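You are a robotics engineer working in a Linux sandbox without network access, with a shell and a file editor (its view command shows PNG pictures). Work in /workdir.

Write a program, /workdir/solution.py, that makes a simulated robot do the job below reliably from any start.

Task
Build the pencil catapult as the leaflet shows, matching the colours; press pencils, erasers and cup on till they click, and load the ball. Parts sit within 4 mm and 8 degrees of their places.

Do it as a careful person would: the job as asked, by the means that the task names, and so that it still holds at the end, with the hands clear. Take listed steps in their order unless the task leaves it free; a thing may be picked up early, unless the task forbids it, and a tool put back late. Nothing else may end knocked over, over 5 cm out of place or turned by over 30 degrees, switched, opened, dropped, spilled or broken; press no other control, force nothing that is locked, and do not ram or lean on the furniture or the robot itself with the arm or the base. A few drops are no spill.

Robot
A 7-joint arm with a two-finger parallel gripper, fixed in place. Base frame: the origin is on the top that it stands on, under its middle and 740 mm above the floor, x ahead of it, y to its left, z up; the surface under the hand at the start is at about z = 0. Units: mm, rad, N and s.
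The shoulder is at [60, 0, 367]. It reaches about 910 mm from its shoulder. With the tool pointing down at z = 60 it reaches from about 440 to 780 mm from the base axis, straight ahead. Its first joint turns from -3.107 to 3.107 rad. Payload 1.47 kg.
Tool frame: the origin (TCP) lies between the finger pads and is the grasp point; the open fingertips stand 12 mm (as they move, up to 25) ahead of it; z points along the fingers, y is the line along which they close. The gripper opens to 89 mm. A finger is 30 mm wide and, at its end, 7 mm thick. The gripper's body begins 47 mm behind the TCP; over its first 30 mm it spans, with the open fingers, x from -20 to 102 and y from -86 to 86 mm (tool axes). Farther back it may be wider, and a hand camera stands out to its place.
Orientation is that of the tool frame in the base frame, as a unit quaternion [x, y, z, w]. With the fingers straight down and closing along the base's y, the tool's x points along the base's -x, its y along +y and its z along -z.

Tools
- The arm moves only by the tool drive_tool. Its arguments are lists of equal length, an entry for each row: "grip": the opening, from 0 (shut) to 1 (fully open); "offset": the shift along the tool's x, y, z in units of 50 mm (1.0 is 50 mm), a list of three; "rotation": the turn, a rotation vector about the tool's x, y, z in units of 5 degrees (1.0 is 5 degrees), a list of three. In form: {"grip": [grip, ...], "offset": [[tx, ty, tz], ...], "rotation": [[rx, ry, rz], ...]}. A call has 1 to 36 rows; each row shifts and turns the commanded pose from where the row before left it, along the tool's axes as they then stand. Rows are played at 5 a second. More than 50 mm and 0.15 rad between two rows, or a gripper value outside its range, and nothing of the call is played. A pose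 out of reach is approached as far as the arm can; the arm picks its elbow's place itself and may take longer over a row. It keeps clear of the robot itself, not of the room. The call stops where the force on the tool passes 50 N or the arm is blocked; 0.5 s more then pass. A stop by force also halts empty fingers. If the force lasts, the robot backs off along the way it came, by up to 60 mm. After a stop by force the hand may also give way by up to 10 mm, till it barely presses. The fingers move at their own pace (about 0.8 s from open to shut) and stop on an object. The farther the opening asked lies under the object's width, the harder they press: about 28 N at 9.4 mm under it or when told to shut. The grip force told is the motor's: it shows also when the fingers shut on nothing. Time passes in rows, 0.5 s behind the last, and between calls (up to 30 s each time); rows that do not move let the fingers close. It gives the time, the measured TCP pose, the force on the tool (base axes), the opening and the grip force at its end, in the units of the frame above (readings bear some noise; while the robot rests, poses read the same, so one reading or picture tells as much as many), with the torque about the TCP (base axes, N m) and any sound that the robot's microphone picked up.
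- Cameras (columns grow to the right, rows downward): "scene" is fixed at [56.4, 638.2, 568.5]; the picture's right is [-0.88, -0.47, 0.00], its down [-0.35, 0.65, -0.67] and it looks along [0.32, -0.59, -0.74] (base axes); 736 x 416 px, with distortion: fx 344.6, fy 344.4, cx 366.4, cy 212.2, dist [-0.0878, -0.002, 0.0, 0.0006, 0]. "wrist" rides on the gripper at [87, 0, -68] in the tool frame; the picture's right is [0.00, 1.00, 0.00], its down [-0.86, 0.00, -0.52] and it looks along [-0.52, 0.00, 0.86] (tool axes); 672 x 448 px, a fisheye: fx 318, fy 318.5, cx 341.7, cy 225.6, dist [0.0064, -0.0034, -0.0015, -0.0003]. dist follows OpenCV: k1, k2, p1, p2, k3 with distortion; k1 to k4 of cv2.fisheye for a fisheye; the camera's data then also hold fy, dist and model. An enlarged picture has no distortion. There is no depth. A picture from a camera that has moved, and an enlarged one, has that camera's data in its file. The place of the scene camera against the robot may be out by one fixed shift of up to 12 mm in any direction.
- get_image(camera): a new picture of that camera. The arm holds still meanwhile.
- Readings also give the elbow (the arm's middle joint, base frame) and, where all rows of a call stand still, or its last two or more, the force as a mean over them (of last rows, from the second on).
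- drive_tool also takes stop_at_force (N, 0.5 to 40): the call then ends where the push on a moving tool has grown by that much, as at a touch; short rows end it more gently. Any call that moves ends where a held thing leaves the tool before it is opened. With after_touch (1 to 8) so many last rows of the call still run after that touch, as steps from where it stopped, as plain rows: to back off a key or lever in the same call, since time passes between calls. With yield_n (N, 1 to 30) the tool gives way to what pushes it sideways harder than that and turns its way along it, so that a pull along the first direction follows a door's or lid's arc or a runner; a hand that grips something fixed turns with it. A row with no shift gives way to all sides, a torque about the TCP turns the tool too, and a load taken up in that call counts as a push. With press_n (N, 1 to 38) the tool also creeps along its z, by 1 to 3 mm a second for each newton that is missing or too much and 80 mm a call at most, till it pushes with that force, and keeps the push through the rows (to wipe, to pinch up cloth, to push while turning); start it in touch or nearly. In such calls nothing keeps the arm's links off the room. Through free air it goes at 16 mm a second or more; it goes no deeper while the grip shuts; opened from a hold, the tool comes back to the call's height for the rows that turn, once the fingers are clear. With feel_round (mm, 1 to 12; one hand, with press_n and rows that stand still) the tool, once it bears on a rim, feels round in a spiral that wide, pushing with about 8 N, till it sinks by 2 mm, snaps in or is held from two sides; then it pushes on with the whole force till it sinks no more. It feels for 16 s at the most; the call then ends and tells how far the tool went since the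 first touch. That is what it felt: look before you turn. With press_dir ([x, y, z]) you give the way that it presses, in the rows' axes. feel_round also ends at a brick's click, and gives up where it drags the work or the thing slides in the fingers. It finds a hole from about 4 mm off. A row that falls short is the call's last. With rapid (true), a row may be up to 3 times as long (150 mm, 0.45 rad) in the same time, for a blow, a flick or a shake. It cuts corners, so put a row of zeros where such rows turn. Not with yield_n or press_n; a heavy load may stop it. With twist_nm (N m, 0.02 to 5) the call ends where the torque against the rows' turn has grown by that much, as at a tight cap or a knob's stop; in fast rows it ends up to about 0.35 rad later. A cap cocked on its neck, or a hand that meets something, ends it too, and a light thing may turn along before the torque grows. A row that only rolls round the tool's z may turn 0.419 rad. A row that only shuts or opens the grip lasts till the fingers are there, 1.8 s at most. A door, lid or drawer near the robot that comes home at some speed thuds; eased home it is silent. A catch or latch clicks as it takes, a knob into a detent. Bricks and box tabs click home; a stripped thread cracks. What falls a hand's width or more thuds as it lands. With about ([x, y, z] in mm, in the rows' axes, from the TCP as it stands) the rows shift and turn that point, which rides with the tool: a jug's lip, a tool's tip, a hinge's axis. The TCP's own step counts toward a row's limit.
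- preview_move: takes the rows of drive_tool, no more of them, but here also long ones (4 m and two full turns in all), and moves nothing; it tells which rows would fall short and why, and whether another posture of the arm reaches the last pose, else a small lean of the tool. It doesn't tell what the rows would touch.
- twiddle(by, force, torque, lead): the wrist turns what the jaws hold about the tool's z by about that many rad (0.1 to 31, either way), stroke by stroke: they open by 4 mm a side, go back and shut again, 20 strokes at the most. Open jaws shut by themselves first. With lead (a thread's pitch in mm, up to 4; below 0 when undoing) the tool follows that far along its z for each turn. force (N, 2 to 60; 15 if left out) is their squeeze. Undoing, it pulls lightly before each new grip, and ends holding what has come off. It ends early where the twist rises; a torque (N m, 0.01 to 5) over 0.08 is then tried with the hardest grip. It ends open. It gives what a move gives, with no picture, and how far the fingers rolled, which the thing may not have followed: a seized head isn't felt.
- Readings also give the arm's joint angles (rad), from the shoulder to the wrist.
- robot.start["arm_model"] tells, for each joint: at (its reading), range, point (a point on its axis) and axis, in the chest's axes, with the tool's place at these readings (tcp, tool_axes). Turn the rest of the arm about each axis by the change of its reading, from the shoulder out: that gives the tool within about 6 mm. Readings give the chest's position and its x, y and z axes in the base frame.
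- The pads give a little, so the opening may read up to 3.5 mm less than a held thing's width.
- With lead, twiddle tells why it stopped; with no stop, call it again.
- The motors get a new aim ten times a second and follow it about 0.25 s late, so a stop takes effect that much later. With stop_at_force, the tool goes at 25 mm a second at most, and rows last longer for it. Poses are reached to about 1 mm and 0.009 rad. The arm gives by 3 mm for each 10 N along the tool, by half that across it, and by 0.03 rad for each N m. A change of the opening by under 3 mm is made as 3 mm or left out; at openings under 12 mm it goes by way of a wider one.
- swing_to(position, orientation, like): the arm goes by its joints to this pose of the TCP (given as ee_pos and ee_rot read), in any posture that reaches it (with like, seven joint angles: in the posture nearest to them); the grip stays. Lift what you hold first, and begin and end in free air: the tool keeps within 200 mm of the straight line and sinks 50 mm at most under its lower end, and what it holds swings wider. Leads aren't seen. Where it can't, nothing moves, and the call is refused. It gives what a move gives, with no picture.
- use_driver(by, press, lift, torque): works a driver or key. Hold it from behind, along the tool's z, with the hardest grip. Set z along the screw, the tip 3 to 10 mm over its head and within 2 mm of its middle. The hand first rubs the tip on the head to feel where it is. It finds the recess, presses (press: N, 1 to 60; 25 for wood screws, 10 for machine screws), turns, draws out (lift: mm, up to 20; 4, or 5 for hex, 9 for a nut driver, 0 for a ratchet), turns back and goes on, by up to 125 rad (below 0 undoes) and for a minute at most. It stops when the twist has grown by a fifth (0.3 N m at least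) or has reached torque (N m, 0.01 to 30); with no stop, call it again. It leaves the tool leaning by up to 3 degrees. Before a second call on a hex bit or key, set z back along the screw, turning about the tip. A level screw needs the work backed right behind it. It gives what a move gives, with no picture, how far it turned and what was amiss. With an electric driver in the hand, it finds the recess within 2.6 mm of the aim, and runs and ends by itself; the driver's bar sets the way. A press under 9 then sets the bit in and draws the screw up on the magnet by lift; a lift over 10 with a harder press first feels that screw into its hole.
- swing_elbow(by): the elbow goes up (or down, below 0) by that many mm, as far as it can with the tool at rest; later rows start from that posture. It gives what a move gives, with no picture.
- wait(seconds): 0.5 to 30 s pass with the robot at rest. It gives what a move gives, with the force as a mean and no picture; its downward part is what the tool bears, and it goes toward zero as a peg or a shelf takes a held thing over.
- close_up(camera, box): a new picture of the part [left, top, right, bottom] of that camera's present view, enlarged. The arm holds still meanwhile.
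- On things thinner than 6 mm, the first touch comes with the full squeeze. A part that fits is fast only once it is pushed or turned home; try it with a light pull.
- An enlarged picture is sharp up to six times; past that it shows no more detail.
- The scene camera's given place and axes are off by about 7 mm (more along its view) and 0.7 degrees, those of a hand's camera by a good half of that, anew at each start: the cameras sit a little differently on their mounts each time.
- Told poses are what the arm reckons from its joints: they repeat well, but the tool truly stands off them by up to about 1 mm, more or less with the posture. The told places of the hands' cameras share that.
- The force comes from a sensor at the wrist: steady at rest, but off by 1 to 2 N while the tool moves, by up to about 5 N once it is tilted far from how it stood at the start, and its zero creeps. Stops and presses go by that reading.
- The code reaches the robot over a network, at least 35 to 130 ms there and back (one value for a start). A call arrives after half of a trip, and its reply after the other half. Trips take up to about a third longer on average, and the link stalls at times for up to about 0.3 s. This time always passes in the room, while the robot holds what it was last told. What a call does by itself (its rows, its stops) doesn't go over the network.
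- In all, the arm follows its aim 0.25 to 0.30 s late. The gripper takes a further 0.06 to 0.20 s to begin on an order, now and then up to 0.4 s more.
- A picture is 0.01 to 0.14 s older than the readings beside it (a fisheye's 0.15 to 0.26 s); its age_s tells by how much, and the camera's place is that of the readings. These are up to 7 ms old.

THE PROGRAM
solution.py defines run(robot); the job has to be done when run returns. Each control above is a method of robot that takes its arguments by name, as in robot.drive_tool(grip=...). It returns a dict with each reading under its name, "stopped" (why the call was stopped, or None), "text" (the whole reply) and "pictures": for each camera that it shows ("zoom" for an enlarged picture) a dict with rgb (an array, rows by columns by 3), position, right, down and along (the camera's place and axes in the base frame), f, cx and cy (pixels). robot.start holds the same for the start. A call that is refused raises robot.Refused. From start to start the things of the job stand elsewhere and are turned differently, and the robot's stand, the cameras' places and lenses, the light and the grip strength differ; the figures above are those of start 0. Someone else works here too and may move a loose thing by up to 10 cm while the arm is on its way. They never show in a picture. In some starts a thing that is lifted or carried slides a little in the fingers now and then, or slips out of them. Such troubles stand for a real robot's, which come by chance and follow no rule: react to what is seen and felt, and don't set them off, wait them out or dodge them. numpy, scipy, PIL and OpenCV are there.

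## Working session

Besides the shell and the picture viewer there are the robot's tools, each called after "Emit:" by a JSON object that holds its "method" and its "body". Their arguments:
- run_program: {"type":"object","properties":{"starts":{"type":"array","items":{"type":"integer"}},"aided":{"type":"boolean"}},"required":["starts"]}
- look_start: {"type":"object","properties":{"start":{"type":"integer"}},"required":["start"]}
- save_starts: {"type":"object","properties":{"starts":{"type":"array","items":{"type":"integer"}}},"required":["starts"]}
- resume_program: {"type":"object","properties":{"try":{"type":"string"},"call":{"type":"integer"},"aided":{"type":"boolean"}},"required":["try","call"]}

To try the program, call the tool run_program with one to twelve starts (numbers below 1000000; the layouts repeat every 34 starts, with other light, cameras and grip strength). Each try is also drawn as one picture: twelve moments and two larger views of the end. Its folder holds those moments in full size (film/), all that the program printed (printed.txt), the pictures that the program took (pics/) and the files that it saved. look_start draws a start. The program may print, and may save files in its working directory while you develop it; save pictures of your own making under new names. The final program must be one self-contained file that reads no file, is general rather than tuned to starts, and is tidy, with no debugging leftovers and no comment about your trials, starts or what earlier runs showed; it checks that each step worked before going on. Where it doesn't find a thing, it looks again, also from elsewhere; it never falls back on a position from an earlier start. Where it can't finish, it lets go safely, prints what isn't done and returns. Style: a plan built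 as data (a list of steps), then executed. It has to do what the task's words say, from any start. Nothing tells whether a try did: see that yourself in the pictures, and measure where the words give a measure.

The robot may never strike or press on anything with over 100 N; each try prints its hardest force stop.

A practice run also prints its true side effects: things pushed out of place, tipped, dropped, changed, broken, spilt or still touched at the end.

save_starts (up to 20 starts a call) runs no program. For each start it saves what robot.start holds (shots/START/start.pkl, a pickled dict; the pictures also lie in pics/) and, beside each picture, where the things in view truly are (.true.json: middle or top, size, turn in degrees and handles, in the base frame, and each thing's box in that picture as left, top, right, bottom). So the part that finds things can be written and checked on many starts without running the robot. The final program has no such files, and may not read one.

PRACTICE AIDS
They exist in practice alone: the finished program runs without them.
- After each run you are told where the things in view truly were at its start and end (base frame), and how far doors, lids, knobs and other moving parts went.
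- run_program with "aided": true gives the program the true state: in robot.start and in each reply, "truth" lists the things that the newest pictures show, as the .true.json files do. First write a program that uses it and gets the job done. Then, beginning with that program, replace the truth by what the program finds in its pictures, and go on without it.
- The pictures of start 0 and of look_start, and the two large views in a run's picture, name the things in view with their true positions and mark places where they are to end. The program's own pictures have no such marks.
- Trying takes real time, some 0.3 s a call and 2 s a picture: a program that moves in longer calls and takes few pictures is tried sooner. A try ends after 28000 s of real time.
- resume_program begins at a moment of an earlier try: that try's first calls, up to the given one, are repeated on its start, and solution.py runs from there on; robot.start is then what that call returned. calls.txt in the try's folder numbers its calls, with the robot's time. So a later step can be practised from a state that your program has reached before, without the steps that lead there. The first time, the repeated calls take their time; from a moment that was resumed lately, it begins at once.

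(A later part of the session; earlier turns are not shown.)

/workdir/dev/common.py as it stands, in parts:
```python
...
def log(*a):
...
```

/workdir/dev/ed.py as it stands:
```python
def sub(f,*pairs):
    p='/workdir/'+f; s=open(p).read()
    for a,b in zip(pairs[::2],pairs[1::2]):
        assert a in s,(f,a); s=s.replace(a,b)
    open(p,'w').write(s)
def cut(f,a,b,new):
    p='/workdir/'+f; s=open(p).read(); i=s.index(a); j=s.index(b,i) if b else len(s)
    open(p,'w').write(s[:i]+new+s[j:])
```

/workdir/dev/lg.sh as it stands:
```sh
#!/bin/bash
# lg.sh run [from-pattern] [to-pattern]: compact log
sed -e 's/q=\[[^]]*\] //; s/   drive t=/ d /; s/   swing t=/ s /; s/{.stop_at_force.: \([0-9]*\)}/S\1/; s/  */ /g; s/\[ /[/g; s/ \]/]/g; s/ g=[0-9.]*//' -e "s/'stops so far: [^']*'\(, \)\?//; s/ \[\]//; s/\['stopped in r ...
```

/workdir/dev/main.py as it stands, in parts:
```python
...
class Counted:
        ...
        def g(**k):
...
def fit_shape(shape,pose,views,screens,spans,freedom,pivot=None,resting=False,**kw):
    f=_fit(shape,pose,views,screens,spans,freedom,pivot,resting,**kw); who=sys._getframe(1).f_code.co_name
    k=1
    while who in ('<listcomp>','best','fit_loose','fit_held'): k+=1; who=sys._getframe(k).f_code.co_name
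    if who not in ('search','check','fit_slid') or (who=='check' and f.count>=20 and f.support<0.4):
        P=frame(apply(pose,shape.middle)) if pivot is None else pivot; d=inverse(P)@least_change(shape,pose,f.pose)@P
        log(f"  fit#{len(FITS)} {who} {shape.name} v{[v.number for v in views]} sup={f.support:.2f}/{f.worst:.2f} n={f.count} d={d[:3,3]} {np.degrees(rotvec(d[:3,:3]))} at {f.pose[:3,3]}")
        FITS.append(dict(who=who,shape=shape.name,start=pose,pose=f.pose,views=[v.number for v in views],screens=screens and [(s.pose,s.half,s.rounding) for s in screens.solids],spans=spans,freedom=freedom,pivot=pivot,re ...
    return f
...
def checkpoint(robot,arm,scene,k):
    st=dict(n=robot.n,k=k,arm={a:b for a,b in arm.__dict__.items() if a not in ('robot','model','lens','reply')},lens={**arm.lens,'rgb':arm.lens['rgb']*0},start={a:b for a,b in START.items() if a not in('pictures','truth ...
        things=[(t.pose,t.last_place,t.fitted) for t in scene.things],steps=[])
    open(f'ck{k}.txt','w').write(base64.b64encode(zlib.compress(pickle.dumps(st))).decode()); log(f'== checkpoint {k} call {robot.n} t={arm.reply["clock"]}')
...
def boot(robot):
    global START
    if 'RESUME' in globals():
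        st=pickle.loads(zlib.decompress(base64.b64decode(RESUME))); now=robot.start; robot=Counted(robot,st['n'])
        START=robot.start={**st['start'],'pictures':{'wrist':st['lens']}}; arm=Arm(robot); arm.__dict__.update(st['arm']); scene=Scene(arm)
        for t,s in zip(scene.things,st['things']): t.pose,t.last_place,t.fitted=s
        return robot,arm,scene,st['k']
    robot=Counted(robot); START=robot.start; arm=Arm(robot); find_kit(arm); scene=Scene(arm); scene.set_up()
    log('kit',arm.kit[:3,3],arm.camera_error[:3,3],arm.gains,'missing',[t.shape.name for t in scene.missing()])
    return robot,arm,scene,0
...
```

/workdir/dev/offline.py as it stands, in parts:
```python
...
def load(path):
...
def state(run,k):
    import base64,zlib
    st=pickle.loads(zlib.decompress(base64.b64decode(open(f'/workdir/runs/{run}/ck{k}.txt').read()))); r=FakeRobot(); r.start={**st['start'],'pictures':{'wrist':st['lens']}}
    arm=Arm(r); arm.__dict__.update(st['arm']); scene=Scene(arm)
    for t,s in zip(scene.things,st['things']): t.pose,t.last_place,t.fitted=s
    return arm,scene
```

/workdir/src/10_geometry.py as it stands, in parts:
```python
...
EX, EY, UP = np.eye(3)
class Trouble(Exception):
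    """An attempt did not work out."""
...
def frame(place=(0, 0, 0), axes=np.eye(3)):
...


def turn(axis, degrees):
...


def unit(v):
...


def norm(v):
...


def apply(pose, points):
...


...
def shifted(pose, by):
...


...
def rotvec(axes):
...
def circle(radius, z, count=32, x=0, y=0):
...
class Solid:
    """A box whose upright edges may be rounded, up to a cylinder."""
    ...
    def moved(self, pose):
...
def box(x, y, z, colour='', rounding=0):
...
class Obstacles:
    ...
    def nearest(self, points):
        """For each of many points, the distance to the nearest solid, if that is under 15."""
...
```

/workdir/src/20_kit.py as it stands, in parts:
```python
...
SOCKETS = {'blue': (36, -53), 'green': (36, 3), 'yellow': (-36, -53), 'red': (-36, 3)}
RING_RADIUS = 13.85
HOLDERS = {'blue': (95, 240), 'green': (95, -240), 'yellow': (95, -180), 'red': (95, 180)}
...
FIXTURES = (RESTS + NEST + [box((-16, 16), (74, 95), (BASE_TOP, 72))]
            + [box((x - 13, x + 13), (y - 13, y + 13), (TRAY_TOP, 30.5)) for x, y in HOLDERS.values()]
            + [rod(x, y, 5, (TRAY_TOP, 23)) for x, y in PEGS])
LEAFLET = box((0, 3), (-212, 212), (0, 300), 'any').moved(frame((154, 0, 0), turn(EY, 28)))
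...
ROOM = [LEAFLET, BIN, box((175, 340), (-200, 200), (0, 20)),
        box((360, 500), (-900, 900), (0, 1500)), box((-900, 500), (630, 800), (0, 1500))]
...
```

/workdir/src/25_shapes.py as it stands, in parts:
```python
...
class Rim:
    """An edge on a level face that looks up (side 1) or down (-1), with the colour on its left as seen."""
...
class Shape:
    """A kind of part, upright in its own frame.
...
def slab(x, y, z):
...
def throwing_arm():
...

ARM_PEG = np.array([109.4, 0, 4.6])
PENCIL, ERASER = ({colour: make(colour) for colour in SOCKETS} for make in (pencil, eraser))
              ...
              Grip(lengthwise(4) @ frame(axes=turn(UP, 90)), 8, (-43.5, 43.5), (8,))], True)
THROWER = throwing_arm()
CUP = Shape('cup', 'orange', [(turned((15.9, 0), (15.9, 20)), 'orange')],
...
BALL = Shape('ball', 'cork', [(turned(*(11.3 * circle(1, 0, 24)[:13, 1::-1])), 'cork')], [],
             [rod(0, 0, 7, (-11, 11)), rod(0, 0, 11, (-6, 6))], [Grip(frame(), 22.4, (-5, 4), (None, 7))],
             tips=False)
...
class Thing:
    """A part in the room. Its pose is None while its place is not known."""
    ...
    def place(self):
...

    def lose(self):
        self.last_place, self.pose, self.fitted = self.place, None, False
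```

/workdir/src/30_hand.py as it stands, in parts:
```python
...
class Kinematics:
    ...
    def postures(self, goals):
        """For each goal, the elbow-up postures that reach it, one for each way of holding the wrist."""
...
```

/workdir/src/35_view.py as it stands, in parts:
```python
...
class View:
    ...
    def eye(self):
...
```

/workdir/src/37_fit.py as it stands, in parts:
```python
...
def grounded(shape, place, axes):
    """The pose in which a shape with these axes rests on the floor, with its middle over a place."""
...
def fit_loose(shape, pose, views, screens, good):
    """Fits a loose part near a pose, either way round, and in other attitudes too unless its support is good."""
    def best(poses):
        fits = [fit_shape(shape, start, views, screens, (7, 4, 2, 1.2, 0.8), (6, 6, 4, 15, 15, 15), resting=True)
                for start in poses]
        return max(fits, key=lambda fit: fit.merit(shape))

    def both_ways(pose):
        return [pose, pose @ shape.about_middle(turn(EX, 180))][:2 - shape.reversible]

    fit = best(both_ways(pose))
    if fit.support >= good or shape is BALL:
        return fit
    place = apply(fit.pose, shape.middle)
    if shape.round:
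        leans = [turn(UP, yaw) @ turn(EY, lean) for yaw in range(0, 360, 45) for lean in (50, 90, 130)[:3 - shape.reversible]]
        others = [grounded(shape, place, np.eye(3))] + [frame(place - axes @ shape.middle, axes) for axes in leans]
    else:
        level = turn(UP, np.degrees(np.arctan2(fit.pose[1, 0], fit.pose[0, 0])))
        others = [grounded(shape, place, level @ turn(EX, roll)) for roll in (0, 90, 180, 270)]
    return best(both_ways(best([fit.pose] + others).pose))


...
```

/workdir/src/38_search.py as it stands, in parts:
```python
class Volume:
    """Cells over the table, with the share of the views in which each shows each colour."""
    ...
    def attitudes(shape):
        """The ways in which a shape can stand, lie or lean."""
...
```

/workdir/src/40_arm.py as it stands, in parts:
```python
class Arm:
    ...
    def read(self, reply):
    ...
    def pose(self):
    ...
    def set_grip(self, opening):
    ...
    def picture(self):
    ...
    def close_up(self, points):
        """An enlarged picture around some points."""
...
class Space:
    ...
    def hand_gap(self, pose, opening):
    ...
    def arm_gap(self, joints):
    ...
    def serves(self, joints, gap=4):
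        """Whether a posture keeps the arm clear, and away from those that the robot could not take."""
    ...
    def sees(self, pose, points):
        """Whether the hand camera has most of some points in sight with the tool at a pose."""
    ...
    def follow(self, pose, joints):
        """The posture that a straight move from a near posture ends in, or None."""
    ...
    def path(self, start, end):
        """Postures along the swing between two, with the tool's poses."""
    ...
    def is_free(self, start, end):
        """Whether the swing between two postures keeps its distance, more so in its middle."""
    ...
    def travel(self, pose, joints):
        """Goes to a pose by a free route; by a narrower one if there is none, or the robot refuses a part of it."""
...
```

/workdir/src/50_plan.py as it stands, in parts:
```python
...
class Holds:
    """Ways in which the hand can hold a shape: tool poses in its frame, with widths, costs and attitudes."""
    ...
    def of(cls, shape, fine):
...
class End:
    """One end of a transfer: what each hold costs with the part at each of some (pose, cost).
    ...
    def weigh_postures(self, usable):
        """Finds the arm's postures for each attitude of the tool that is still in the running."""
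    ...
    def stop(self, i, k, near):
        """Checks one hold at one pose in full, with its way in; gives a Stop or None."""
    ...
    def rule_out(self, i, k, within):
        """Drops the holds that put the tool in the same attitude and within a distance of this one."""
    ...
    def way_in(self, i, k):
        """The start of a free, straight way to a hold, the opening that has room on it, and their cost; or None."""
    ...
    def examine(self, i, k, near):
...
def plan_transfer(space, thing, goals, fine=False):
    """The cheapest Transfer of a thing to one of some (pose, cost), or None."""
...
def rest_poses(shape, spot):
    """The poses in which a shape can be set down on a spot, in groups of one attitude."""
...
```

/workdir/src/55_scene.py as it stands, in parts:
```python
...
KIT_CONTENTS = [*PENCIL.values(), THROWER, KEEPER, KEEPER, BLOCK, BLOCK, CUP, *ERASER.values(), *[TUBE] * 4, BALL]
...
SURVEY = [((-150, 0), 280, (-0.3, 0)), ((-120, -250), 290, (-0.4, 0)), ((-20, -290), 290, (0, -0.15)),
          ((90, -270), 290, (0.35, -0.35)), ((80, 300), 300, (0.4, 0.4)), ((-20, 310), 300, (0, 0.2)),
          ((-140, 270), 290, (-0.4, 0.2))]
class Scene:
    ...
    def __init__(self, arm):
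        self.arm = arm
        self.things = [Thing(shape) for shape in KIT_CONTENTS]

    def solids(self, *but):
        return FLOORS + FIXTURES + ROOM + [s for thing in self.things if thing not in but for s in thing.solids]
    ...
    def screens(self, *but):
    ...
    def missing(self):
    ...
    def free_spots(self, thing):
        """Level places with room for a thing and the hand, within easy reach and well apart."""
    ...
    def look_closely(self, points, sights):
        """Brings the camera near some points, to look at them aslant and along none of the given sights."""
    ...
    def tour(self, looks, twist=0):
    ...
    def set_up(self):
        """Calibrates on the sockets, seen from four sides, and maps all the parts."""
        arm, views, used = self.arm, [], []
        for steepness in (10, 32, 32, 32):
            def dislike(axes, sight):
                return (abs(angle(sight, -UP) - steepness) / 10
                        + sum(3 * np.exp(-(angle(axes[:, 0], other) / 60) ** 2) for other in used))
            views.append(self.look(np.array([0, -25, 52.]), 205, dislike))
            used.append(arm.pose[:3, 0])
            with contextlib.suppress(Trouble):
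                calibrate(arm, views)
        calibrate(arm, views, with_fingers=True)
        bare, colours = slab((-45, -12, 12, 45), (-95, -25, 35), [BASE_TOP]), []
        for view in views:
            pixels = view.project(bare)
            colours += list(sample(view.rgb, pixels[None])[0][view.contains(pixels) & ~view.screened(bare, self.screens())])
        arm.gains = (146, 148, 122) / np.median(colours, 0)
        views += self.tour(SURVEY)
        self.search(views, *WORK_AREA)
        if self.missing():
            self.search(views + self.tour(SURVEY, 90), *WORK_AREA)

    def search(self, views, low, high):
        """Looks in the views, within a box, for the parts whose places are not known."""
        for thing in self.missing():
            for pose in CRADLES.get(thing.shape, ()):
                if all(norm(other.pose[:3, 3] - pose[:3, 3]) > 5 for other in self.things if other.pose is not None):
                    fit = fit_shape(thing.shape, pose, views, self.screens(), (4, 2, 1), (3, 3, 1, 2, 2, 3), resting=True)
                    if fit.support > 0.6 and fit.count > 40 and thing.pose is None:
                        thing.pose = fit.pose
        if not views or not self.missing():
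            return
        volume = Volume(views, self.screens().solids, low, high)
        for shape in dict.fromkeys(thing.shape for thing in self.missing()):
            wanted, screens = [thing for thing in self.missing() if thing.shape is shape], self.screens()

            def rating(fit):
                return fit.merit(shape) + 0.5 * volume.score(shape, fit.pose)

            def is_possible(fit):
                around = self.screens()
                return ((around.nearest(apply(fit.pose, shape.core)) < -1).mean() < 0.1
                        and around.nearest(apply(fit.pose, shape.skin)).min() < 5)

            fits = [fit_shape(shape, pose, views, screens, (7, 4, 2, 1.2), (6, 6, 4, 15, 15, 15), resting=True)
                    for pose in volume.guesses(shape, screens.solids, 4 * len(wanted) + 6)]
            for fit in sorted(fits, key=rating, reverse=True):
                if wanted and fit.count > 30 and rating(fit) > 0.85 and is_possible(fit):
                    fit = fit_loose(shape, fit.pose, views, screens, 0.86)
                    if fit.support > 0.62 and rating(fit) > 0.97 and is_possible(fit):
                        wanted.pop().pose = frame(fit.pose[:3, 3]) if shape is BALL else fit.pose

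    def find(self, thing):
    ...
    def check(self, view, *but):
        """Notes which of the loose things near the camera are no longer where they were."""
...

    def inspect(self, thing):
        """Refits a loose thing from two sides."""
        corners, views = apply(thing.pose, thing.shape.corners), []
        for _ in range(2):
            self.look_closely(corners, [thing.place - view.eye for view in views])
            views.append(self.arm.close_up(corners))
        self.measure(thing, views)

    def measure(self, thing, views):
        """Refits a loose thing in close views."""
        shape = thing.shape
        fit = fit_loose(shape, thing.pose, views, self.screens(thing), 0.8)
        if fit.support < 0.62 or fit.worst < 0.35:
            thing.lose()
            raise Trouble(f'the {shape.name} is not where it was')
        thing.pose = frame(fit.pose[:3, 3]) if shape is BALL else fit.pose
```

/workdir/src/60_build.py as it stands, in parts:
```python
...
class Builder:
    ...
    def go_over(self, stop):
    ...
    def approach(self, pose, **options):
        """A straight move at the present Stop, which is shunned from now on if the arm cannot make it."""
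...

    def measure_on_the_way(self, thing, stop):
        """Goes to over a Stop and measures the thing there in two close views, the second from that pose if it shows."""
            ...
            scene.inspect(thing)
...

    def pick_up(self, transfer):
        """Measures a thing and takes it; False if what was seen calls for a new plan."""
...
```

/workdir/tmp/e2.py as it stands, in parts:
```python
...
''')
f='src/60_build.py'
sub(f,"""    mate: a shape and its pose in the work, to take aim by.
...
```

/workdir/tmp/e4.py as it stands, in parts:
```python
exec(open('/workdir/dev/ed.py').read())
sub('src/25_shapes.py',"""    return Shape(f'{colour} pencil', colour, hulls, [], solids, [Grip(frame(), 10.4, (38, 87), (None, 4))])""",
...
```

View /workdir/tmp/m.png

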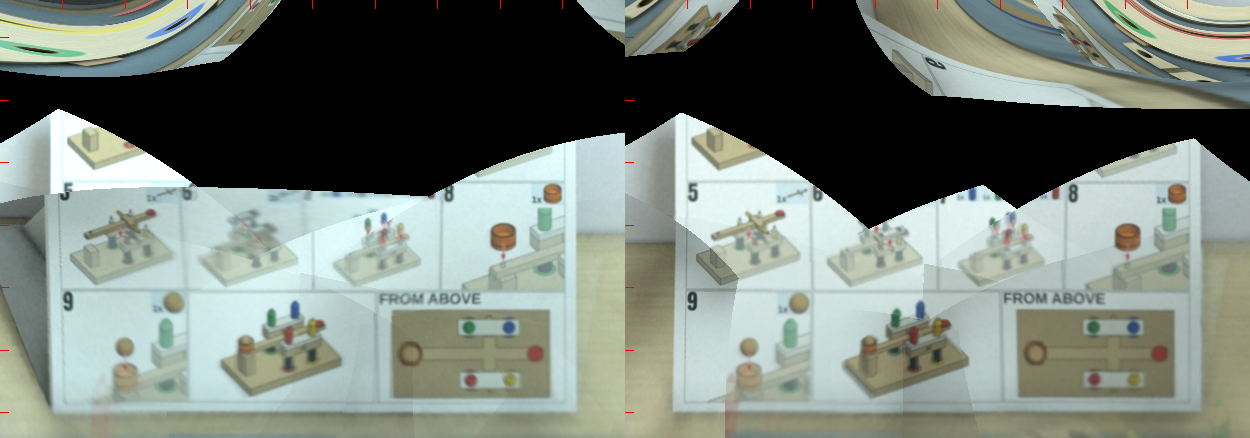

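```bash
cd /workdir; sed -n 88,175p src/10_geometry.py; grep -n "\.colour\|'any'\|'wood')" src/*.py | cut -c1-140; grep -n "LEAFLET\|ROOM\|BIN\b" src/*.py dev/*.py | cut -c1-120
```

```text
@dataclass
class Solid:
    """A box whose upright edges may be rounded, up to a cylinder."""
    pose: np.ndarray
    half: np.ndarray
    rounding: float = 0
    colour: str = ''

    def moved(self, pose):
        return Solid(pose @ self.pose, self.half, self.rounding, self.colour)

    def grown(self, by):
        return Solid(self.pose, self.half + by, self.rounding and self.rounding + by, self.colour)

    def skin(self, spacing):
        """Points on the surface."""
        ticks = [np.linspace(-h, h, int(np.ceil(2 * h / spacing)) + 1) for h in self.half]
        grid = np.stack(np.meshgrid(*ticks), -1).reshape(-1, 3)
        grid = grid[(abs(grid) >= self.half - 1e-6).any(1)]
        if self.rounding:
            core = np.clip(grid[:, :2], self.rounding - self.half[:2], self.half[:2] - self.rounding)
            rest = grid[:, :2] - core
            grid[:, :2] = core + unit(rest) * abs(rest).max(1, keepdims=True)
        return apply(self.pose, grid)


def box(x, y, z, colour='', rounding=0):
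    span = np.sort([x, y, z], 1).astype(float)
    return Solid(frame(span.mean(1)), (span[:, 1] - span[:, 0]) / 2, rounding, colour)


def rod(x, y, radius, z, colour=''):
    return box((x - radius, x + radius), (y - radius, y + radius), z, colour, radius)


class Obstacles:
    """A set of solids that answers distance and line-of-sight questions."""

    def __init__(self, solids):
        self.solids = list(solids)
        back = np.array([inverse(s.pose) for s in self.solids])
        self.axes, self.origin = back[:, :3, :3], back[:, :3, 3]
        self.half = np.array([s.half for s in self.solids])
        self.rounding = np.array([s.rounding for s in self.solids], float)

    def local(self, points, some=slice(None)):
        return points @ self.axes[some].transpose(0, 2, 1) + self.origin[some, None]

    def distances(self, points, some=slice(None)):
        """Signed distances, solids by points."""
        over = abs(self.local(points, some)) - self.half[some, None]
        rounding = self.rounding[some, None]
        x, y, z = over[..., 0] + rounding, over[..., 1] + rounding, over[..., 2]
        side = np.hypot(np.maximum(x, 0), np.maximum(y, 0)) + np.minimum(np.maximum(x, y), 0) - rounding
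        return np.hypot(np.maximum(side, 0), np.maximum(z, 0)) + np.minimum(np.maximum(side, z), 0)

    def nearest(self, points):
        """For each of many points, the distance to the nearest solid, if that is under 15."""
        gaps = np.full(len(points), 15.)
        for k, solid in enumerate(self.solids):
            extent = abs(solid.pose[:3, :3]) @ solid.half + 15
            some = np.flatnonzero(abs(points[:, 1] - solid.pose[1, 3]) < extent[1])
            some = some[(abs(points[some] - solid.pose[:3, 3]) < extent).all(1)]
            gaps[some] = np.minimum(gaps[some], self.distances(points[some], [k])[0])
        return gaps

    def clearance(self, points, radii=0., enough=15.):
        """The least gap between the solids and a cluster of balls, up to enough."""
        middle = points.mean(0)
        extent = (norm(points - middle) + radii).max()
        near = np.flatnonzero(self.distances(middle[None])[:, 0] < extent + enough)
        return min(enough, (self.distances(points, near) - radii).min()) if len(near) else enough

    def free_share(self, eye, points):
        """How much of the way from the eye to each point is free."""
        start = self.local(eye[None])
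        way = self.local(points) - start
        way[abs(way) < 1e-9] = 1e-9
        a, b = (-self.half[:, None] - start) / way, (self.half[:, None] - start) / way
        enter, leave = np.minimum(a, b).max(2), np.maximum(a, b).min(2)
        return np.where((enter < leave) & (leave > 0), enter, 1).min(0, initial=1)

    def hides(self, eye, points, short=1.5):
        return self.free_share(eye, points + unit(eye - points) * short) < 1


src/10_geometry.py:99:        return Solid(pose @ self.pose, self.half, self.rounding, self.colour)
src/10_geometry.py:102:        return Solid(self.pose, self.half + by, self.rounding and self.rounding + by, self.colour)
src/20_kit.py:10:          box((-60, 60), (-110, 110), (TRAY_TOP, BASE_TOP), 'wood')]
src/20_kit.py:18:LEAFLET = box((0, 3), (-212, 212), (0, 300), 'any').moved(frame((154, 0, 0), turn(EY, 28)))
src/20_kit.py:22:STAND = [box((-200, 141), (-132, 217), (74, 100), 'any'), rod(20, 0, 125, (0, 74), 'any'),
src/20_kit.py:23:         rod(60, 0, 64, (100, 125), 'any'), rod(60, 0, 50, (125, 250), 'any'),
src/20_kit.py:24:         rod(60, 0, 70, (250, 430), 'any'), rod(-95, 168, 50, (100, 1200), 'any')]
src/25_shapes.py:124:    hulls = [(slab(*beam), 'wood'), (slab(*hub), 'wood'), (turned((11.1, 4.6), (11.1, 8.1), x=-63.3), 'red'),
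src/37_fit.py:42:    curves += [(rim.path, rim.colour) for rim in shape.rims if unit(eye - rim.path.mean(0))[2] * rim.side > 0.25]
src/38_search.py:44:        groups, inside = [(lattice[(depth > 4) & (depth < 8)][:50], shape.colour, -0.7)], depth < -1.3
src/38_search.py:50:            groups.append((lattice[inside & np.any(within, 0)][:40], colour, 1 if colour == shape.colour else 0.3))
src/38_search.py:78:        votes = self.votes[shape.colour]
src/20_kit.py:18:LEAFLET = box((0, 3), (-212, 212), (0, 300), 'any').moved(frame((154, 0, 0), turn(EY, 28)))
src/20_kit.py:19:BIN = box((-74, 207), (-580, -384), (0, 90), rounding=15)
src/20_kit.py:20:ROOM = [LEAFLET, BIN, box((175, 340), (-200, 200), (0, 20)),
src/55_scene.py:25:        return FLOORS + FIXTURES + ROOM + [s for thing in self.things if thing not in but for s in th
dev/measure.py:4:    solids = FLOORS + FIXTURES + ROOM + [box((-270,180),(-390,440),(0,50))] + [rod(x,y,6,(11,116)) for 
```

```bash
cd /workdir; cat > tmp/e.py <<'EOF'
exec(open('/workdir/dev/ed.py').read())
sub('src/10_geometry.py',"    colour: str = ''\n","",", self.colour)",")","def box(x, y, z, colour='', rounding=0)","def box(x, y, z, rounding=0)","/ 2, rounding, colour)","/ 2, rounding)",
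 "def rod(x, y, radius, z, colour=''):","def rod(x, y, radius, z):","z, colour, radius)","z, radius)")
sub('src/20_kit.py',", 'wood')]",")]",", 'any')",")")
cut('src/20_kit.py',"LEAFLET =","STAND =",'''ROOM = [box((-74, 207), (-580, -384), (0, 90), rounding=15),
        box((360, 500), (-900, 900), (0, 1500)), box((-900, 500), (630, 800), (0, 1500))]
''')
sub('src/25_shapes.py',"ARM_PEG = np.array",'''def leaflet():
    """The leaning sheet, known by its edges and by the plan view that is printed on it."""
    lean = frame(axes=turn(EY, 28))
    plan_view = apply(lean, slab([0], (-190.5, -63), (12, 82.5)))
    edges = apply(lean, np.array([(0, -210, 180), (0, -210, 0), (0, 210, 0), (0, 210, 180)]))
    solids = [box((-1, 4), (-213, 213), (0, 300)).moved(lean), box((21, 186), (-200, 200), (0, 20))]
    return Shape('leaflet', 'white', [(plan_view, 'wood')], [Rim(edges, 1, 'white')], solids, [])


ARM_PEG = np.array''',"THROWER = throwing_arm()","THROWER, LEAFLET = throwing_arm(), leaflet()")
sub('src/55_scene.py',"        self.things = [Thing(shape) for shape in KIT_CONTENTS]\n","""        self.things = [Thing(shape) for shape in KIT_CONTENTS]
        self.leaflet = [solid.moved(frame((LEAFLET_FOOT - 20, y, 0))) for solid in LEAFLET.solids for y in (-55, 55)]
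""","FLOORS + FIXTURES + ROOM + [","FLOORS + FIXTURES + ROOM + self.leaflet + [",
"        views += self.tour(SURVEY)\n","        views += self.tour(SURVEY)\n        self.place_leaflet(views)\n",
"    def search(self, views",'''    def place_leaflet(self, views):
        """Narrows the room that is kept for the leaflet down to where it is seen."""
        starts = [frame((LEAFLET_FOOT + x, y, 0)) for x in (-12, 12) for y in range(-60, 61, 30)]
        fit = max((fit_shape(LEAFLET, start, views, None, (24, 14, 8, 4, 2), (20, 20, 0.1, 0.1, 0.1, 5), start) for start in starts),
                  key=lambda fit: fit.support)
        if fit.support > 0.5:
            self.leaflet = [solid.moved(fit.pose) for solid in LEAFLET.solids]

    def search(self, views''')
sub('src/20_kit.py',"RING_RADIUS = 13.85","RING_RADIUS, LEAFLET_FOOT = 13.85, 154")
EOF
python3 tmp/e.py; cat > tmp/c.py <<'EOF'
exec(open('/workdir/dev/offline.py').read())
import time
ims=[]
for run in [f'{p}_start{s}' for s in range(19) for p in ['023' if os.path.exists(f'/workdir/runs/023_start{s}') else '021']]+['024_start48','024_start46','024_start42']:
    arm,views,d=load('/workdir/runs/'+run); vs=[v for v in views[0:14] if v.fisheye and v.clock>0][:11]; t=time.time()
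    starts = [frame((LEAFLET_FOOT + x, y, 0)) for x in (-12, 12) for y in range(-60, 61, 30)]
    fits=sorted([fit_shape(LEAFLET, start, vs, None, (24, 14, 8, 4, 2), (20, 20, 0.1, 0.1, 0.1, 5), start) for start in starts],key=lambda f:-f.support); f=fits[0]
    same=[g for g in fits if norm(g.pose[:3,3]-f.pose[:3,3])<3]
    print(run,f.pose[:2,3].round(1),np.degrees(rotvec(f.pose[:3,:3]))[2].round(1),f'{f.support:.2f} n{f.count} same{len(same)} next',[round(g.support,2) for g in fits if not any(g is h for h in same)][:1],f'{time.time()-t:.1f}s')
EOF
python3 tmp/c.py
```

```text
021_start0 [148.9  10.7] -0.4 0.92 n696 same4 next [np.float64(0.61)] 0.6s
021_start1 [154.6   0.3] -0.2 0.96 n728 same6 next [np.float64(0.49)] 0.6s
023_start2 [154.8   0.3] -0.3 0.89 n554 same6 next [np.float64(0.41)] 0.6s
023_start3 [154.8   0.6] -0.3 0.95 n402 same6 next [np.float64(0.46)] 0.6s
023_start4 [152.6  17.5] 0.8 0.94 n516 same4 next [np.float64(0.43)] 0.6s
023_start5 [154.5   0.3] -0.1 0.97 n552 same6 next [np.float64(0.43)] 0.6s
021_start6 [149.4  -6. ] -0.4 0.94 n592 same5 next [np.float64(0.46)] 0.6s
021_start7 [155.1   0.5] -0.4 0.90 n591 same6 next [np.float64(0.44)] 0.7s
021_start8 [156.7  54.4] -0.3 0.94 n747 same4 next [np.float64(0.43)] 0.7s
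021_start9 [155.    0.4] -0.1 0.94 n557 same5 next [np.float64(0.43)] 0.6s
023_start10 [154.4 -10.4] 0.4 0.94 n614 same4 next [np.float64(0.55)] 0.6s
021_start11 [148.7  36.4] -0.5 0.93 n566 same4 next [np.float64(0.56)] 0.7s
023_start12 [151.4  17.2] -0.5 0.94 n638 same4 next [np.float64(0.45)] 0.7s
023_start13 [154.5   0.1] -0.2 0.96 n526 same6 next [np.float64(0.43)] 0.7s
023_start14 [148.8  20.2] 0.4 0.96 n512 same4 next [np.float64(0.51)] 0.6s
023_start15 [155.    0.5] -0.1 0.90 n626 same6 next [np.float64(0.44)] 0.6s
023_start16 [150.5  -2.7] -0.9 0.96 n639 same5 next [np.float64(0.52)] 0.6s
023_start17 [158.   20.8] -0.4 0.89 n489 same4 next [np.float64(0.47)] 0.5s
023_start18 [154.6   0.3] -0.2 0.96 n527 same6 next [np.float64(0.41)] 0.7s
024_start48 [148.8  20.6] 0.4 0.95 n443 same4 next [np.float64(0.52)] 0.6s
024_start46 [151.1  17.5] -0.4 0.95 n738 same4 next [np.float64(0.48)] 0.7s
024_start42 [156.5  54.4] -0.3 0.90 n736 same4 next [np.float64(0.45)] 0.7s
```

```bash
cd /workdir; cat > tmp/e.py <<'EOF'
exec(open('/workdir/dev/ed.py').read())
sub('src/20_kit.py',"13.85, 154","13.85, 155")
sub('src/55_scene.py',"LEAFLET_FOOT - 20, y","LEAFLET_FOOT - 10, y","for x in (-12, 12) for y in range(-60","for x in (-8, 8) for y in range(-60",
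"        volume = Volume(views, self.screens().solids, low, high)\n","        volume, hunches = Volume(views, self.screens().solids, low, high), []\n",
'''
            def is_possible(fit):
                around = self.screens()
                return ((around.nearest(apply(fit.pose, shape.core)) < -1).mean() < 0.1
                        and around.nearest(apply(fit.pose, shape.skin)).min() < 5)
''','',
'''                if wanted and fit.count > 30 and rating(fit) > 0.85 and is_possible(fit):
                    fit = fit_loose(shape, fit.pose, views, screens, 0.86)
                    if fit.support > 0.62 and rating(fit) > 0.97 and is_possible(fit):
                        wanted.pop().pose = frame(fit.pose[:3, 3]) if shape is BALL else fit.pose
''','''                if wanted and fit.count > 30 and rating(fit) > 0.7 and self.is_possible(shape, fit.pose):
                    fit = fit_loose(shape, fit.pose, views, screens, 0.86)
                    if fit.support > 0.62 and rating(fit) > 0.97 and self.is_possible(shape, fit.pose):
                        wanted.pop().settle(fit.pose)
                    elif all(norm(apply(fit.pose, shape.middle) - other.place) > 15 for other in hunches if other.shape is shape):
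                        hunches.append(Thing(shape, fit.pose))
        for thing in self.missing():
            self.follow_up(thing, [hunch.pose for hunch in hunches if hunch.shape is thing.shape])

    def is_possible(self, shape, pose):
        """Whether a shape at a pose rests on something, and lies in nothing."""
        around = self.screens()
        return (around.nearest(apply(pose, shape.core)) < -1).mean() < 0.1 and around.nearest(apply(pose, shape.skin)).min() < 5

    def follow_up(self, thing, poses):
        """Looks closely at the first few poses at which a missing thing may have been seen."""
        for pose in [pose for pose in poses if self.is_possible(thing.shape, pose)][:2]:
            thing.pose, last_place = pose, thing.last_place
            with contextlib.suppress(Trouble):
                self.inspect(thing, 0.78)
                return
            thing.pose, thing.last_place = None, last_place
''',
"    def inspect(self, thing):","    def inspect(self, thing, least=0.62):","        self.measure(thing, views)\n","        self.measure(thing, views, least)\n",
'''    def measure(self, thing, views):
        """Refits a loose thing in close views."""
        shape = thing.shape
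        fit = fit_loose(shape, thing.pose, views, self.screens(thing), 0.8)
        if fit.support < 0.62 or fit.worst < 0.35:
            thing.lose()
            raise Trouble(f'the {shape.name} is not where it was')
        thing.pose = frame(fit.pose[:3, 3]) if shape is BALL else fit.pose
''','''    def measure(self, thing, views, least=0.62):
        """Refits a loose thing in close views, where it needs at least some support."""
        fit = fit_loose(thing.shape, thing.pose, views, self.screens(thing), 0.88)
        if fit.support < least or fit.worst < 0.35:
            thing.lose()
            raise Trouble(f'the {thing.shape.name} is not where it was')
        thing.settle(fit.pose)
''')
sub('src/25_shapes.py',"    def lose(self):","""    def settle(self, pose):
        self.pose = frame(pose[:3, 3]) if self.shape is BALL else pose

    def lose(self):""")
sub('src/37_fit.py',"        others = [grounded(shape, place, np.eye(3))] + [frame(place - axes @ shape.middle, axes) for axes in leans]\n",
"""        others = ([grounded(shape, place + aside, np.eye(3)) for aside in (0, *circle(9, 0, 6))]
                  + [frame(place - axes @ shape.middle, axes) for axes in leans])
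""")
cut('src/60_build.py',"    def measure_on_the_way","    def pick_up",'''    def side_view(self, thing, stop):
        """A pose and its posture, beside a Stop's upper pose, from which the thing shows too; or None."""
        space, corners = self.scene.space(), apply(thing.pose, thing.shape.corners)
        for side, up in ((60, 35), (-60, 35), (40, 15), (-40, 15)):
            aside = shifted(stop.above, side * unit(stop.above[:3, 1] * [1, 1, 0]) + up * UP)
            joints = space.follow(aside, stop.joints)
            if (joints is not None and space.hand_gap(aside, stop.opening) > 8 and space.serves(joints, 8)
                    and self.scene.space(thing).sees(aside, corners) and space.is_free(joints, stop.joints)):
                return aside, joints
        return None

    def measure_on_the_way(self, thing, stop):
        """Goes to over a Stop and measures the thing there in two close views, the second from that pose if it shows."""
        arm, scene, corners, self.stop = self.arm, self.scene, apply(thing.pose, thing.shape.corners), stop
        if not scene.space(thing).sees(stop.above, corners):
            scene.inspect(thing)
            self.go_over(stop)
            arm.set_grip(stop.opening)
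            return
        aside = self.side_view(thing, stop)
        if aside:
            scene.space().travel(*aside)
        else:
            scene.look_closely(corners, [thing.place - apply(stop.above, arm.mount[:3, 3])])
        arm.set_grip(stop.opening)
        first = arm.close_up(corners)
        if not aside:
            self.go_over(stop)
        if self.approach(stop.above, rest=1):
            raise Trouble('the hand did not get there')
        scene.check(arm.picture(), thing)
        scene.measure(thing, [first, arm.close_up(corners)])

''')
sub('dev/main.py',"things=[(t.pose,t.last_place,t.fitted) for t in scene.things],","things=[(t.pose,t.last_place,t.fitted) for t in scene.things],leaflet=[(s.pose,s.half) for s in scene.leaflet],",
"        return robot,arm,scene,st['k']","        if 'leaflet' in st: scene.leaflet=[Solid(*s) for s in st['leaflet']]\n        return robot,arm,scene,st['k']",
"if who not in ('search','check','fit_slid')","if who not in ('search','check','fit_slid','<genexpr>')",
"log('kit',","log('leaflet',len(scene.leaflet),scene.leaflet[0].pose[:3,3]); log('kit',")
sub('dev/offline.py',"    return arm,scene","    scene.leaflet=[Solid(*s) for s in st['leaflet']] if 'leaflet' in st else [s.moved(frame((155,0,0))) for s in LEAFLET.solids]\n    return arm,scene")
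EOF
python3 tmp/e.py; dev/lg.sh 024_start12 "red eraser on" | grep -v "^ s \|^ d " | awk '!/sup=0.[0-7]/' | head -12 | cut -c1-180; dev/lg.sh 024_start46 "red eraser on" "step 8" | grep "plan" | cut -c1-200;  dev/lg.sh 024_start37 "ball in" | grep -v "^ s " | head -20 | cut -c1-200; grep -h "^kit" runs/024_start{12,46}/log.txt; grep -h "measure red eraser" runs/024_start46/log.txt | head -3
```

```text
## step 7, red eraser on its pencil
 fit#86 measure red eraser v[104, 105] sup=1.00/1.00 n=89 d=[0.25 0.9 0.01] [0.08 -0.06 -0.26] at [-117.26 -254.98 19.15]
 TROUBLE no hold serves for the red eraser
 fit#88 measure red eraser v[106, 107] sup=0.97/0.94 n=96 d=[0.64 -0.3 0.14] [0.25 -0.17 -0.15] at [-116.58 -255.31 19.39]
 TROUBLE no hold serves for the red eraser
 fit#90 measure red eraser v[108, 109] sup=1.00/1.00 n=89 d=[-0.69 0.43 -0.13] [-0.25 0.17 0.15] at [-117.31 -254.85 19.16]
 TROUBLE no hold serves for the red eraser
 fit#92 measure red eraser v[110, 111] sup=0.97/0.95 n=96 d=[0.66 -0.35 0.11] [0.29 -0.2 -0.16] at [-116.61 -255.23 19.39]
 TROUBLE no hold serves for the red eraser
 fit#94 measure red eraser v[112, 113] sup=1.00/1.00 n=91 d=[-0.44 0.17 -0.11] [-0.29 0.2 0.16] at [-117.09 -255.04 19.17]
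 TROUBLE no hold serves for the red eraser
 fit#96 measure red eraser v[114, 115] sup=0.98/0.96 n=95 d=[0.38 -0.44 0.01] [0.03 -0.02 0.02] at [-116.71 -255.47 19.2]
 plan REGRIP to [-260. 250. 8.][-0. -1. 0.] red eraser at [-128. -271. 19.] axis [-0.55 -0.83 0.] c=13.8 op=51.5 pick z[-0.66 0.44 -0.61] place z[-0.13 0. -0.99] x[-0.99 0. 0.13] held [-12. 18. 20.] 4
 plan red eraser at [-260. 250. 6.] axis [-0. -1. -0.] c=7.4 op=31.4 pick z[0. 0.87 -0.5] place z[-0.13 -0.48 -0.87] x[0.22 0.84 -0.5] held [-1. 0. 41.] 0.8s
## step 9, ball in the cup
 fit#100 measure ball v[125, 126] sup=0.78/0.78 n=64 d=[-0.82 0.94 0.53] [0. 0. 0.] at [-25.69 -369.24 11.52]
 fit#101 measure ball v[125, 126] sup=0.78/0.78 n=64 d=[-0.82 0.94 0.53] [0. 0. 0.] at [-25.69 -369.24 11.52]
 TROUBLE no hold serves for the ball
 d 854.1 S9 [-11.7 -276.4 83.4] F=[0. 0.3 -1.] op=39.6 
 plan ball at [-26. -369. 12.] axis [0. 0. 1.] c=4.9 op=37.4 pick z[-0. -0.26 -0.97] place z[-0.18 -0.18 -0.97] x[0.68 0.68 -0.26] held [-3. -0. 20.] 2.5s
 d 864.3 [-26. -361.1 87.7] F=[0. 0.2 -0.8] op=36.9 
 d 865.5 [-26. -361. 87.7] F=[0. 0.3 -0.7] op=36.9 
 fit#102 measure ball v[127, 129] sup=0.83/0.83 n=64 d=[0.71 -0.15 0.21] [0. 0. 0.] at [-24.98 -369.38 11.74]
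 fit#103 measure ball v[127, 129] sup=0.83/0.83 n=64 d=[0.71 -0.15 0.21] [0. 0. 0.] at [-24.98 -369.38 11.74]
 d 866.6 [-24.4 -361.2 87.4] F=[-0.1 0.1 -0.9] op=36.9 
 d 869.5 S6 [-25.3 -360.7 30.2] F=[0.4 0.1 -0.8] op=36.9 
 d 870.8 [-25.2 -360.6 30.1] F=[0.3 0.1 -0.7] op=22.8 
 d 872.3 S20 [-25.4 -360.4 51.7] F=[0. 0.5 -0.4] op=22.8 
 d 873.1 [-25.8 -360.7 87.7] F=[-0.1 0.2 -0.3] op=22.8 
 fit#104 measure_hold ball v[130] sup=0.70/0.70 n=30 d=[0.32 0.18 0.27] [0. 0. 0.] at [-0.19 84.1 151.21]
 fit#105 measure_hold ball v[130] sup=0.71/0.71 n=30 d=[0.44 0.18 0.19] [0. 0. 0.] at [-0.1 84.2 151.26]
 fit#106 SLID ball v131 sup=0.72 n=30 d=[0.29 0.25 0.28] [0. 0. 0.]
 fit#107 sight cup v[132] sup=0.96/0.96 n=84 d=[0.06 -0.57 0.] [0. -0. 0.] at [-0.74 84.31 82.52]
 d 878.6 [5.3 89.8 164.3] F=[0.1 0.3 -0.5] op=22.8 
kit [283.04 393.87  -0.39] [-0.83  0.91  6.35] [0.84 0.86 0.85] missing []
kit [283.44 395.62  -0.23] [ 2.57 -0.36 -5.51] [1.02 1.   1.05] missing []
  fit#90 measure red eraser v[108, 110] sup=1.00/1.00 n=89 d=[1.18 0.12 0.31] [ 0.95 -0.64 -0.81] at [-116.2  -255.44   19.74]
  fit#91 measure red eraser v[108, 110] sup=0.66/0.60 n=84 d=[1.54 0.55 0.52] [ 1.3  -0.87 -1.12] at [-136.6  -285.02   19.14]
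  fit#94 measure red eraser v[112, 114] sup=1.00/1.00 n=57 d=[-1.4  -0.27  2.7 ] [-0.08 -0.    0.7 ] at [-261.49  268.21    8.29]
```

```bash
cd /workdir; cat > tmp/b.py <<'EOF'
exec(open('/workdir/dev/offline.py').read())
import time,collections
arm,views,d=load('/workdir/runs/024_start12'); arm,scene=state('024_start12',16); arm.shunned=[]
for t,p in zip(scene.things,d['things']): t.pose=p
arm.joints=np.array([1,0.3,0,2.2,0,0.8,0.]); th=[t for t in scene.things if t.shape is ERASER['red']][0]; sp=scene.space(th)
print(th.place,th.pose[:3,2],[(t.shape.name,t.place.round()) for t in scene.things if t.pose is not None and norm(t.place-th.place)<150])
holds=Holds.of(th.shape,True); e=End(sp,holds,[(th.pose,0)],(15,8)); ok=np.isfinite(e.costs); print(len(holds.poses),ok.sum())
free=collections.defaultdict(list)
for i,k in zip(*np.nonzero(ok)):
    if len(free[holds.attitudes[i],k])<2 and np.isfinite(e.costs[i,k]):
        g=min(sp.hand_gap(e.tools[i,k],holds.widths[i]+x) for x in (-5,0,8))
        if g>0.9: free[holds.attitudes[i],k].append((i,g))
        else: e.rule_out(i,k,0.9-g)
for (a,k),v in free.items():
    if v:
        i,g=v[0]; T=e.tools[i,k]; ps=sp.model.postures([arm.kit@T])[0]
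        print(a,k,T[:3,2],'x',T[:3,0],f'gap{g:.1f} fits',holds.fits(i),'way',e.way_in(i,k) is not None,'post',[round(sp.arm_gap(q)) for q in ps])
EOF
python3 tmp/b.py | cut -c1-200 | head -70
```

```text
[-126.54 -270.58   19.23] [-0.56 -0.83 -0.  ] [('red eraser', array([-127., -271.,   19.])), ('ball', array([ -37., -322.,   23.]))]
19176 1020
827.5 15 [-0.66  0.45 -0.61] x [-0.5   0.34  0.79] gap1.1 fits True way False post [34, 34, 34, -10]
842.5 16 [-0.66  0.45 -0.61] x [-0.5   0.34  0.79] gap1.3 fits True way False post [34, 34, 34, -10]
872.5 18 [-0.66  0.45 -0.61] x [-0.5   0.34  0.79] gap3.2 fits True way False post [36, 36, 36, -8]
887.5 19 [-0.66  0.45 -0.61] x [-0.5   0.34  0.79] gap3.6 fits True way False post [37, 37, 37, -7]
902.5 20 [-0.66  0.45 -0.61] x [-0.5   0.34  0.79] gap2.7 fits True way True post [38, 38, 38, -6]
917.5 21 [-0.66  0.45 -0.61] x [-0.5   0.34  0.79] gap1.3 fits True way True post [36, 36, 36, -8]
932.5 22 [-0.66  0.45 -0.61] x [-0.5   0.34  0.79] gap2.0 fits True way False post [36, 36, 36, -8]
947.5 23 [-0.66  0.45 -0.61] x [-0.5   0.34  0.79] gap1.7 fits True way False post [36, 36, 36, -8]
962.5 0 [-0.66  0.45 -0.61] x [-0.5   0.34  0.79] gap1.1 fits True way True post [36, 36, 36, -8]
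977.5 1 [-0.66  0.45 -0.61] x [-0.5   0.34  0.79] gap1.3 fits True way True post [35, 35, 35, -10]
992.5 2 [-0.66  0.45 -0.61] x [-0.5   0.34  0.79] gap1.4 fits True way False post [34, 34, 34, -10]
1007.5 3 [-0.66  0.45 -0.61] x [-0.5   0.34  0.79] gap1.2 fits True way False post [34, 34, 34, -10]
1022.5 4 [-0.66  0.45 -0.61] x [-0.5   0.34  0.79] gap2.2 fits True way False post [35, 35, 35, -9]
1037.5 5 [-0.66  0.45 -0.61] x [-0.5   0.34  0.79] gap1.3 fits True way False post [34, 34, 34, -10]
1052.5 6 [-0.66  0.45 -0.61] x [-0.5   0.34  0.79] gap2.3 fits True way False post [35, 35, 35, -9]
1067.5 7 [-0.66  0.45 -0.61] x [-0.5   0.34  0.79] gap1.1 fits True way False post [34, 34, 34, -10]
1082.5 8 [-0.66  0.45 -0.61] x [-0.5   0.34  0.79] gap0.9 fits True way False post [34, 34, 34, -10]
1097.5 9 [-0.66  0.45 -0.61] x [-0.5   0.34  0.79] gap1.3 fits True way False post [34, 34, 34, -10]
1112.5 10 [-0.66  0.45 -0.61] x [-0.5   0.34  0.79] gap1.1 fits True way False post [34, 34, 34, -10]
1127.5 11 [-0.66  0.45 -0.61] x [-0.5   0.34  0.79] gap2.1 fits True way False post [35, 35, 35, -9]
1142.5 12 [-0.66  0.45 -0.61] x [-0.5   0.34  0.79] gap3.0 fits True way False post [36, 36, 36, -8]
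1157.5 13 [-0.66  0.45 -0.61] x [-0.5   0.34  0.79] gap2.9 fits True way False post [36, 36, 36, -8]
1172.5 14 [-0.66  0.45 -0.61] x [-0.5   0.34  0.79] gap2.3 fits True way False post [35, 35, 35, -9]
```

```bash
cd /workdir; cat > tmp/c.py <<'EOF'
exec(open('/workdir/tmp/b.py').read().split('holds=Holds')[0])
spots=scene.free_spots(th); print(spots)
rests=[(p,0) for s in spots for g in rest_poses(th.shape,s) for p in g]
t=time.time(); p=plan_transfer(sp,th,rests,True); print(p and (p.cost,p.place.part[:3,2]),time.time()-t)
holds=Holds.of(th.shape,True); e=End(sp,holds,[(th.pose,0)],(15,8),True); e.weigh_postures(np.isfinite(e.costs.min(1))); n=0; t=time.time(); res=collections.Counter()
for i,k in zip(*np.nonzero(np.isfinite(e.costs))):
    w=e.way_in(i,k)
    if w is not None:
        s=e.examine(i,k,arm.joints); res[(holds.attitudes[i],bool(holds.fits(i)),s is not None)]+=1
print(res,time.time()-t)
EOF
python3 tmp/c.py | cut -c1-1500
```

```text
[-126.54 -270.58   19.23] [-0.56 -0.83 -0.  ] [('red eraser', array([-127., -271.,   19.])), ('ball', array([ -37., -322.,   23.]))]
[array([-230.,  130.,    0.]), array([-260.,  250.,    0.])]
None 6.885704040527344
Counter({(np.float64(902.5), True, False): 4, (np.float64(872.5), True, False): 3, (np.float64(887.5), True, False): 3, (np.float64(917.5), True, False): 2, (np.float64(962.5), True, False): 1, (np.float64(977.5), True, False): 1, (np.float64(1037.5), True, False): 1, (np.float64(1052.5), True, False): 1, (np.float64(1127.5), True, False): 1, (np.float64(1142.5), True, False): 1, (np.float64(1157.5), True, False): 1}) 4.834476470947266
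```

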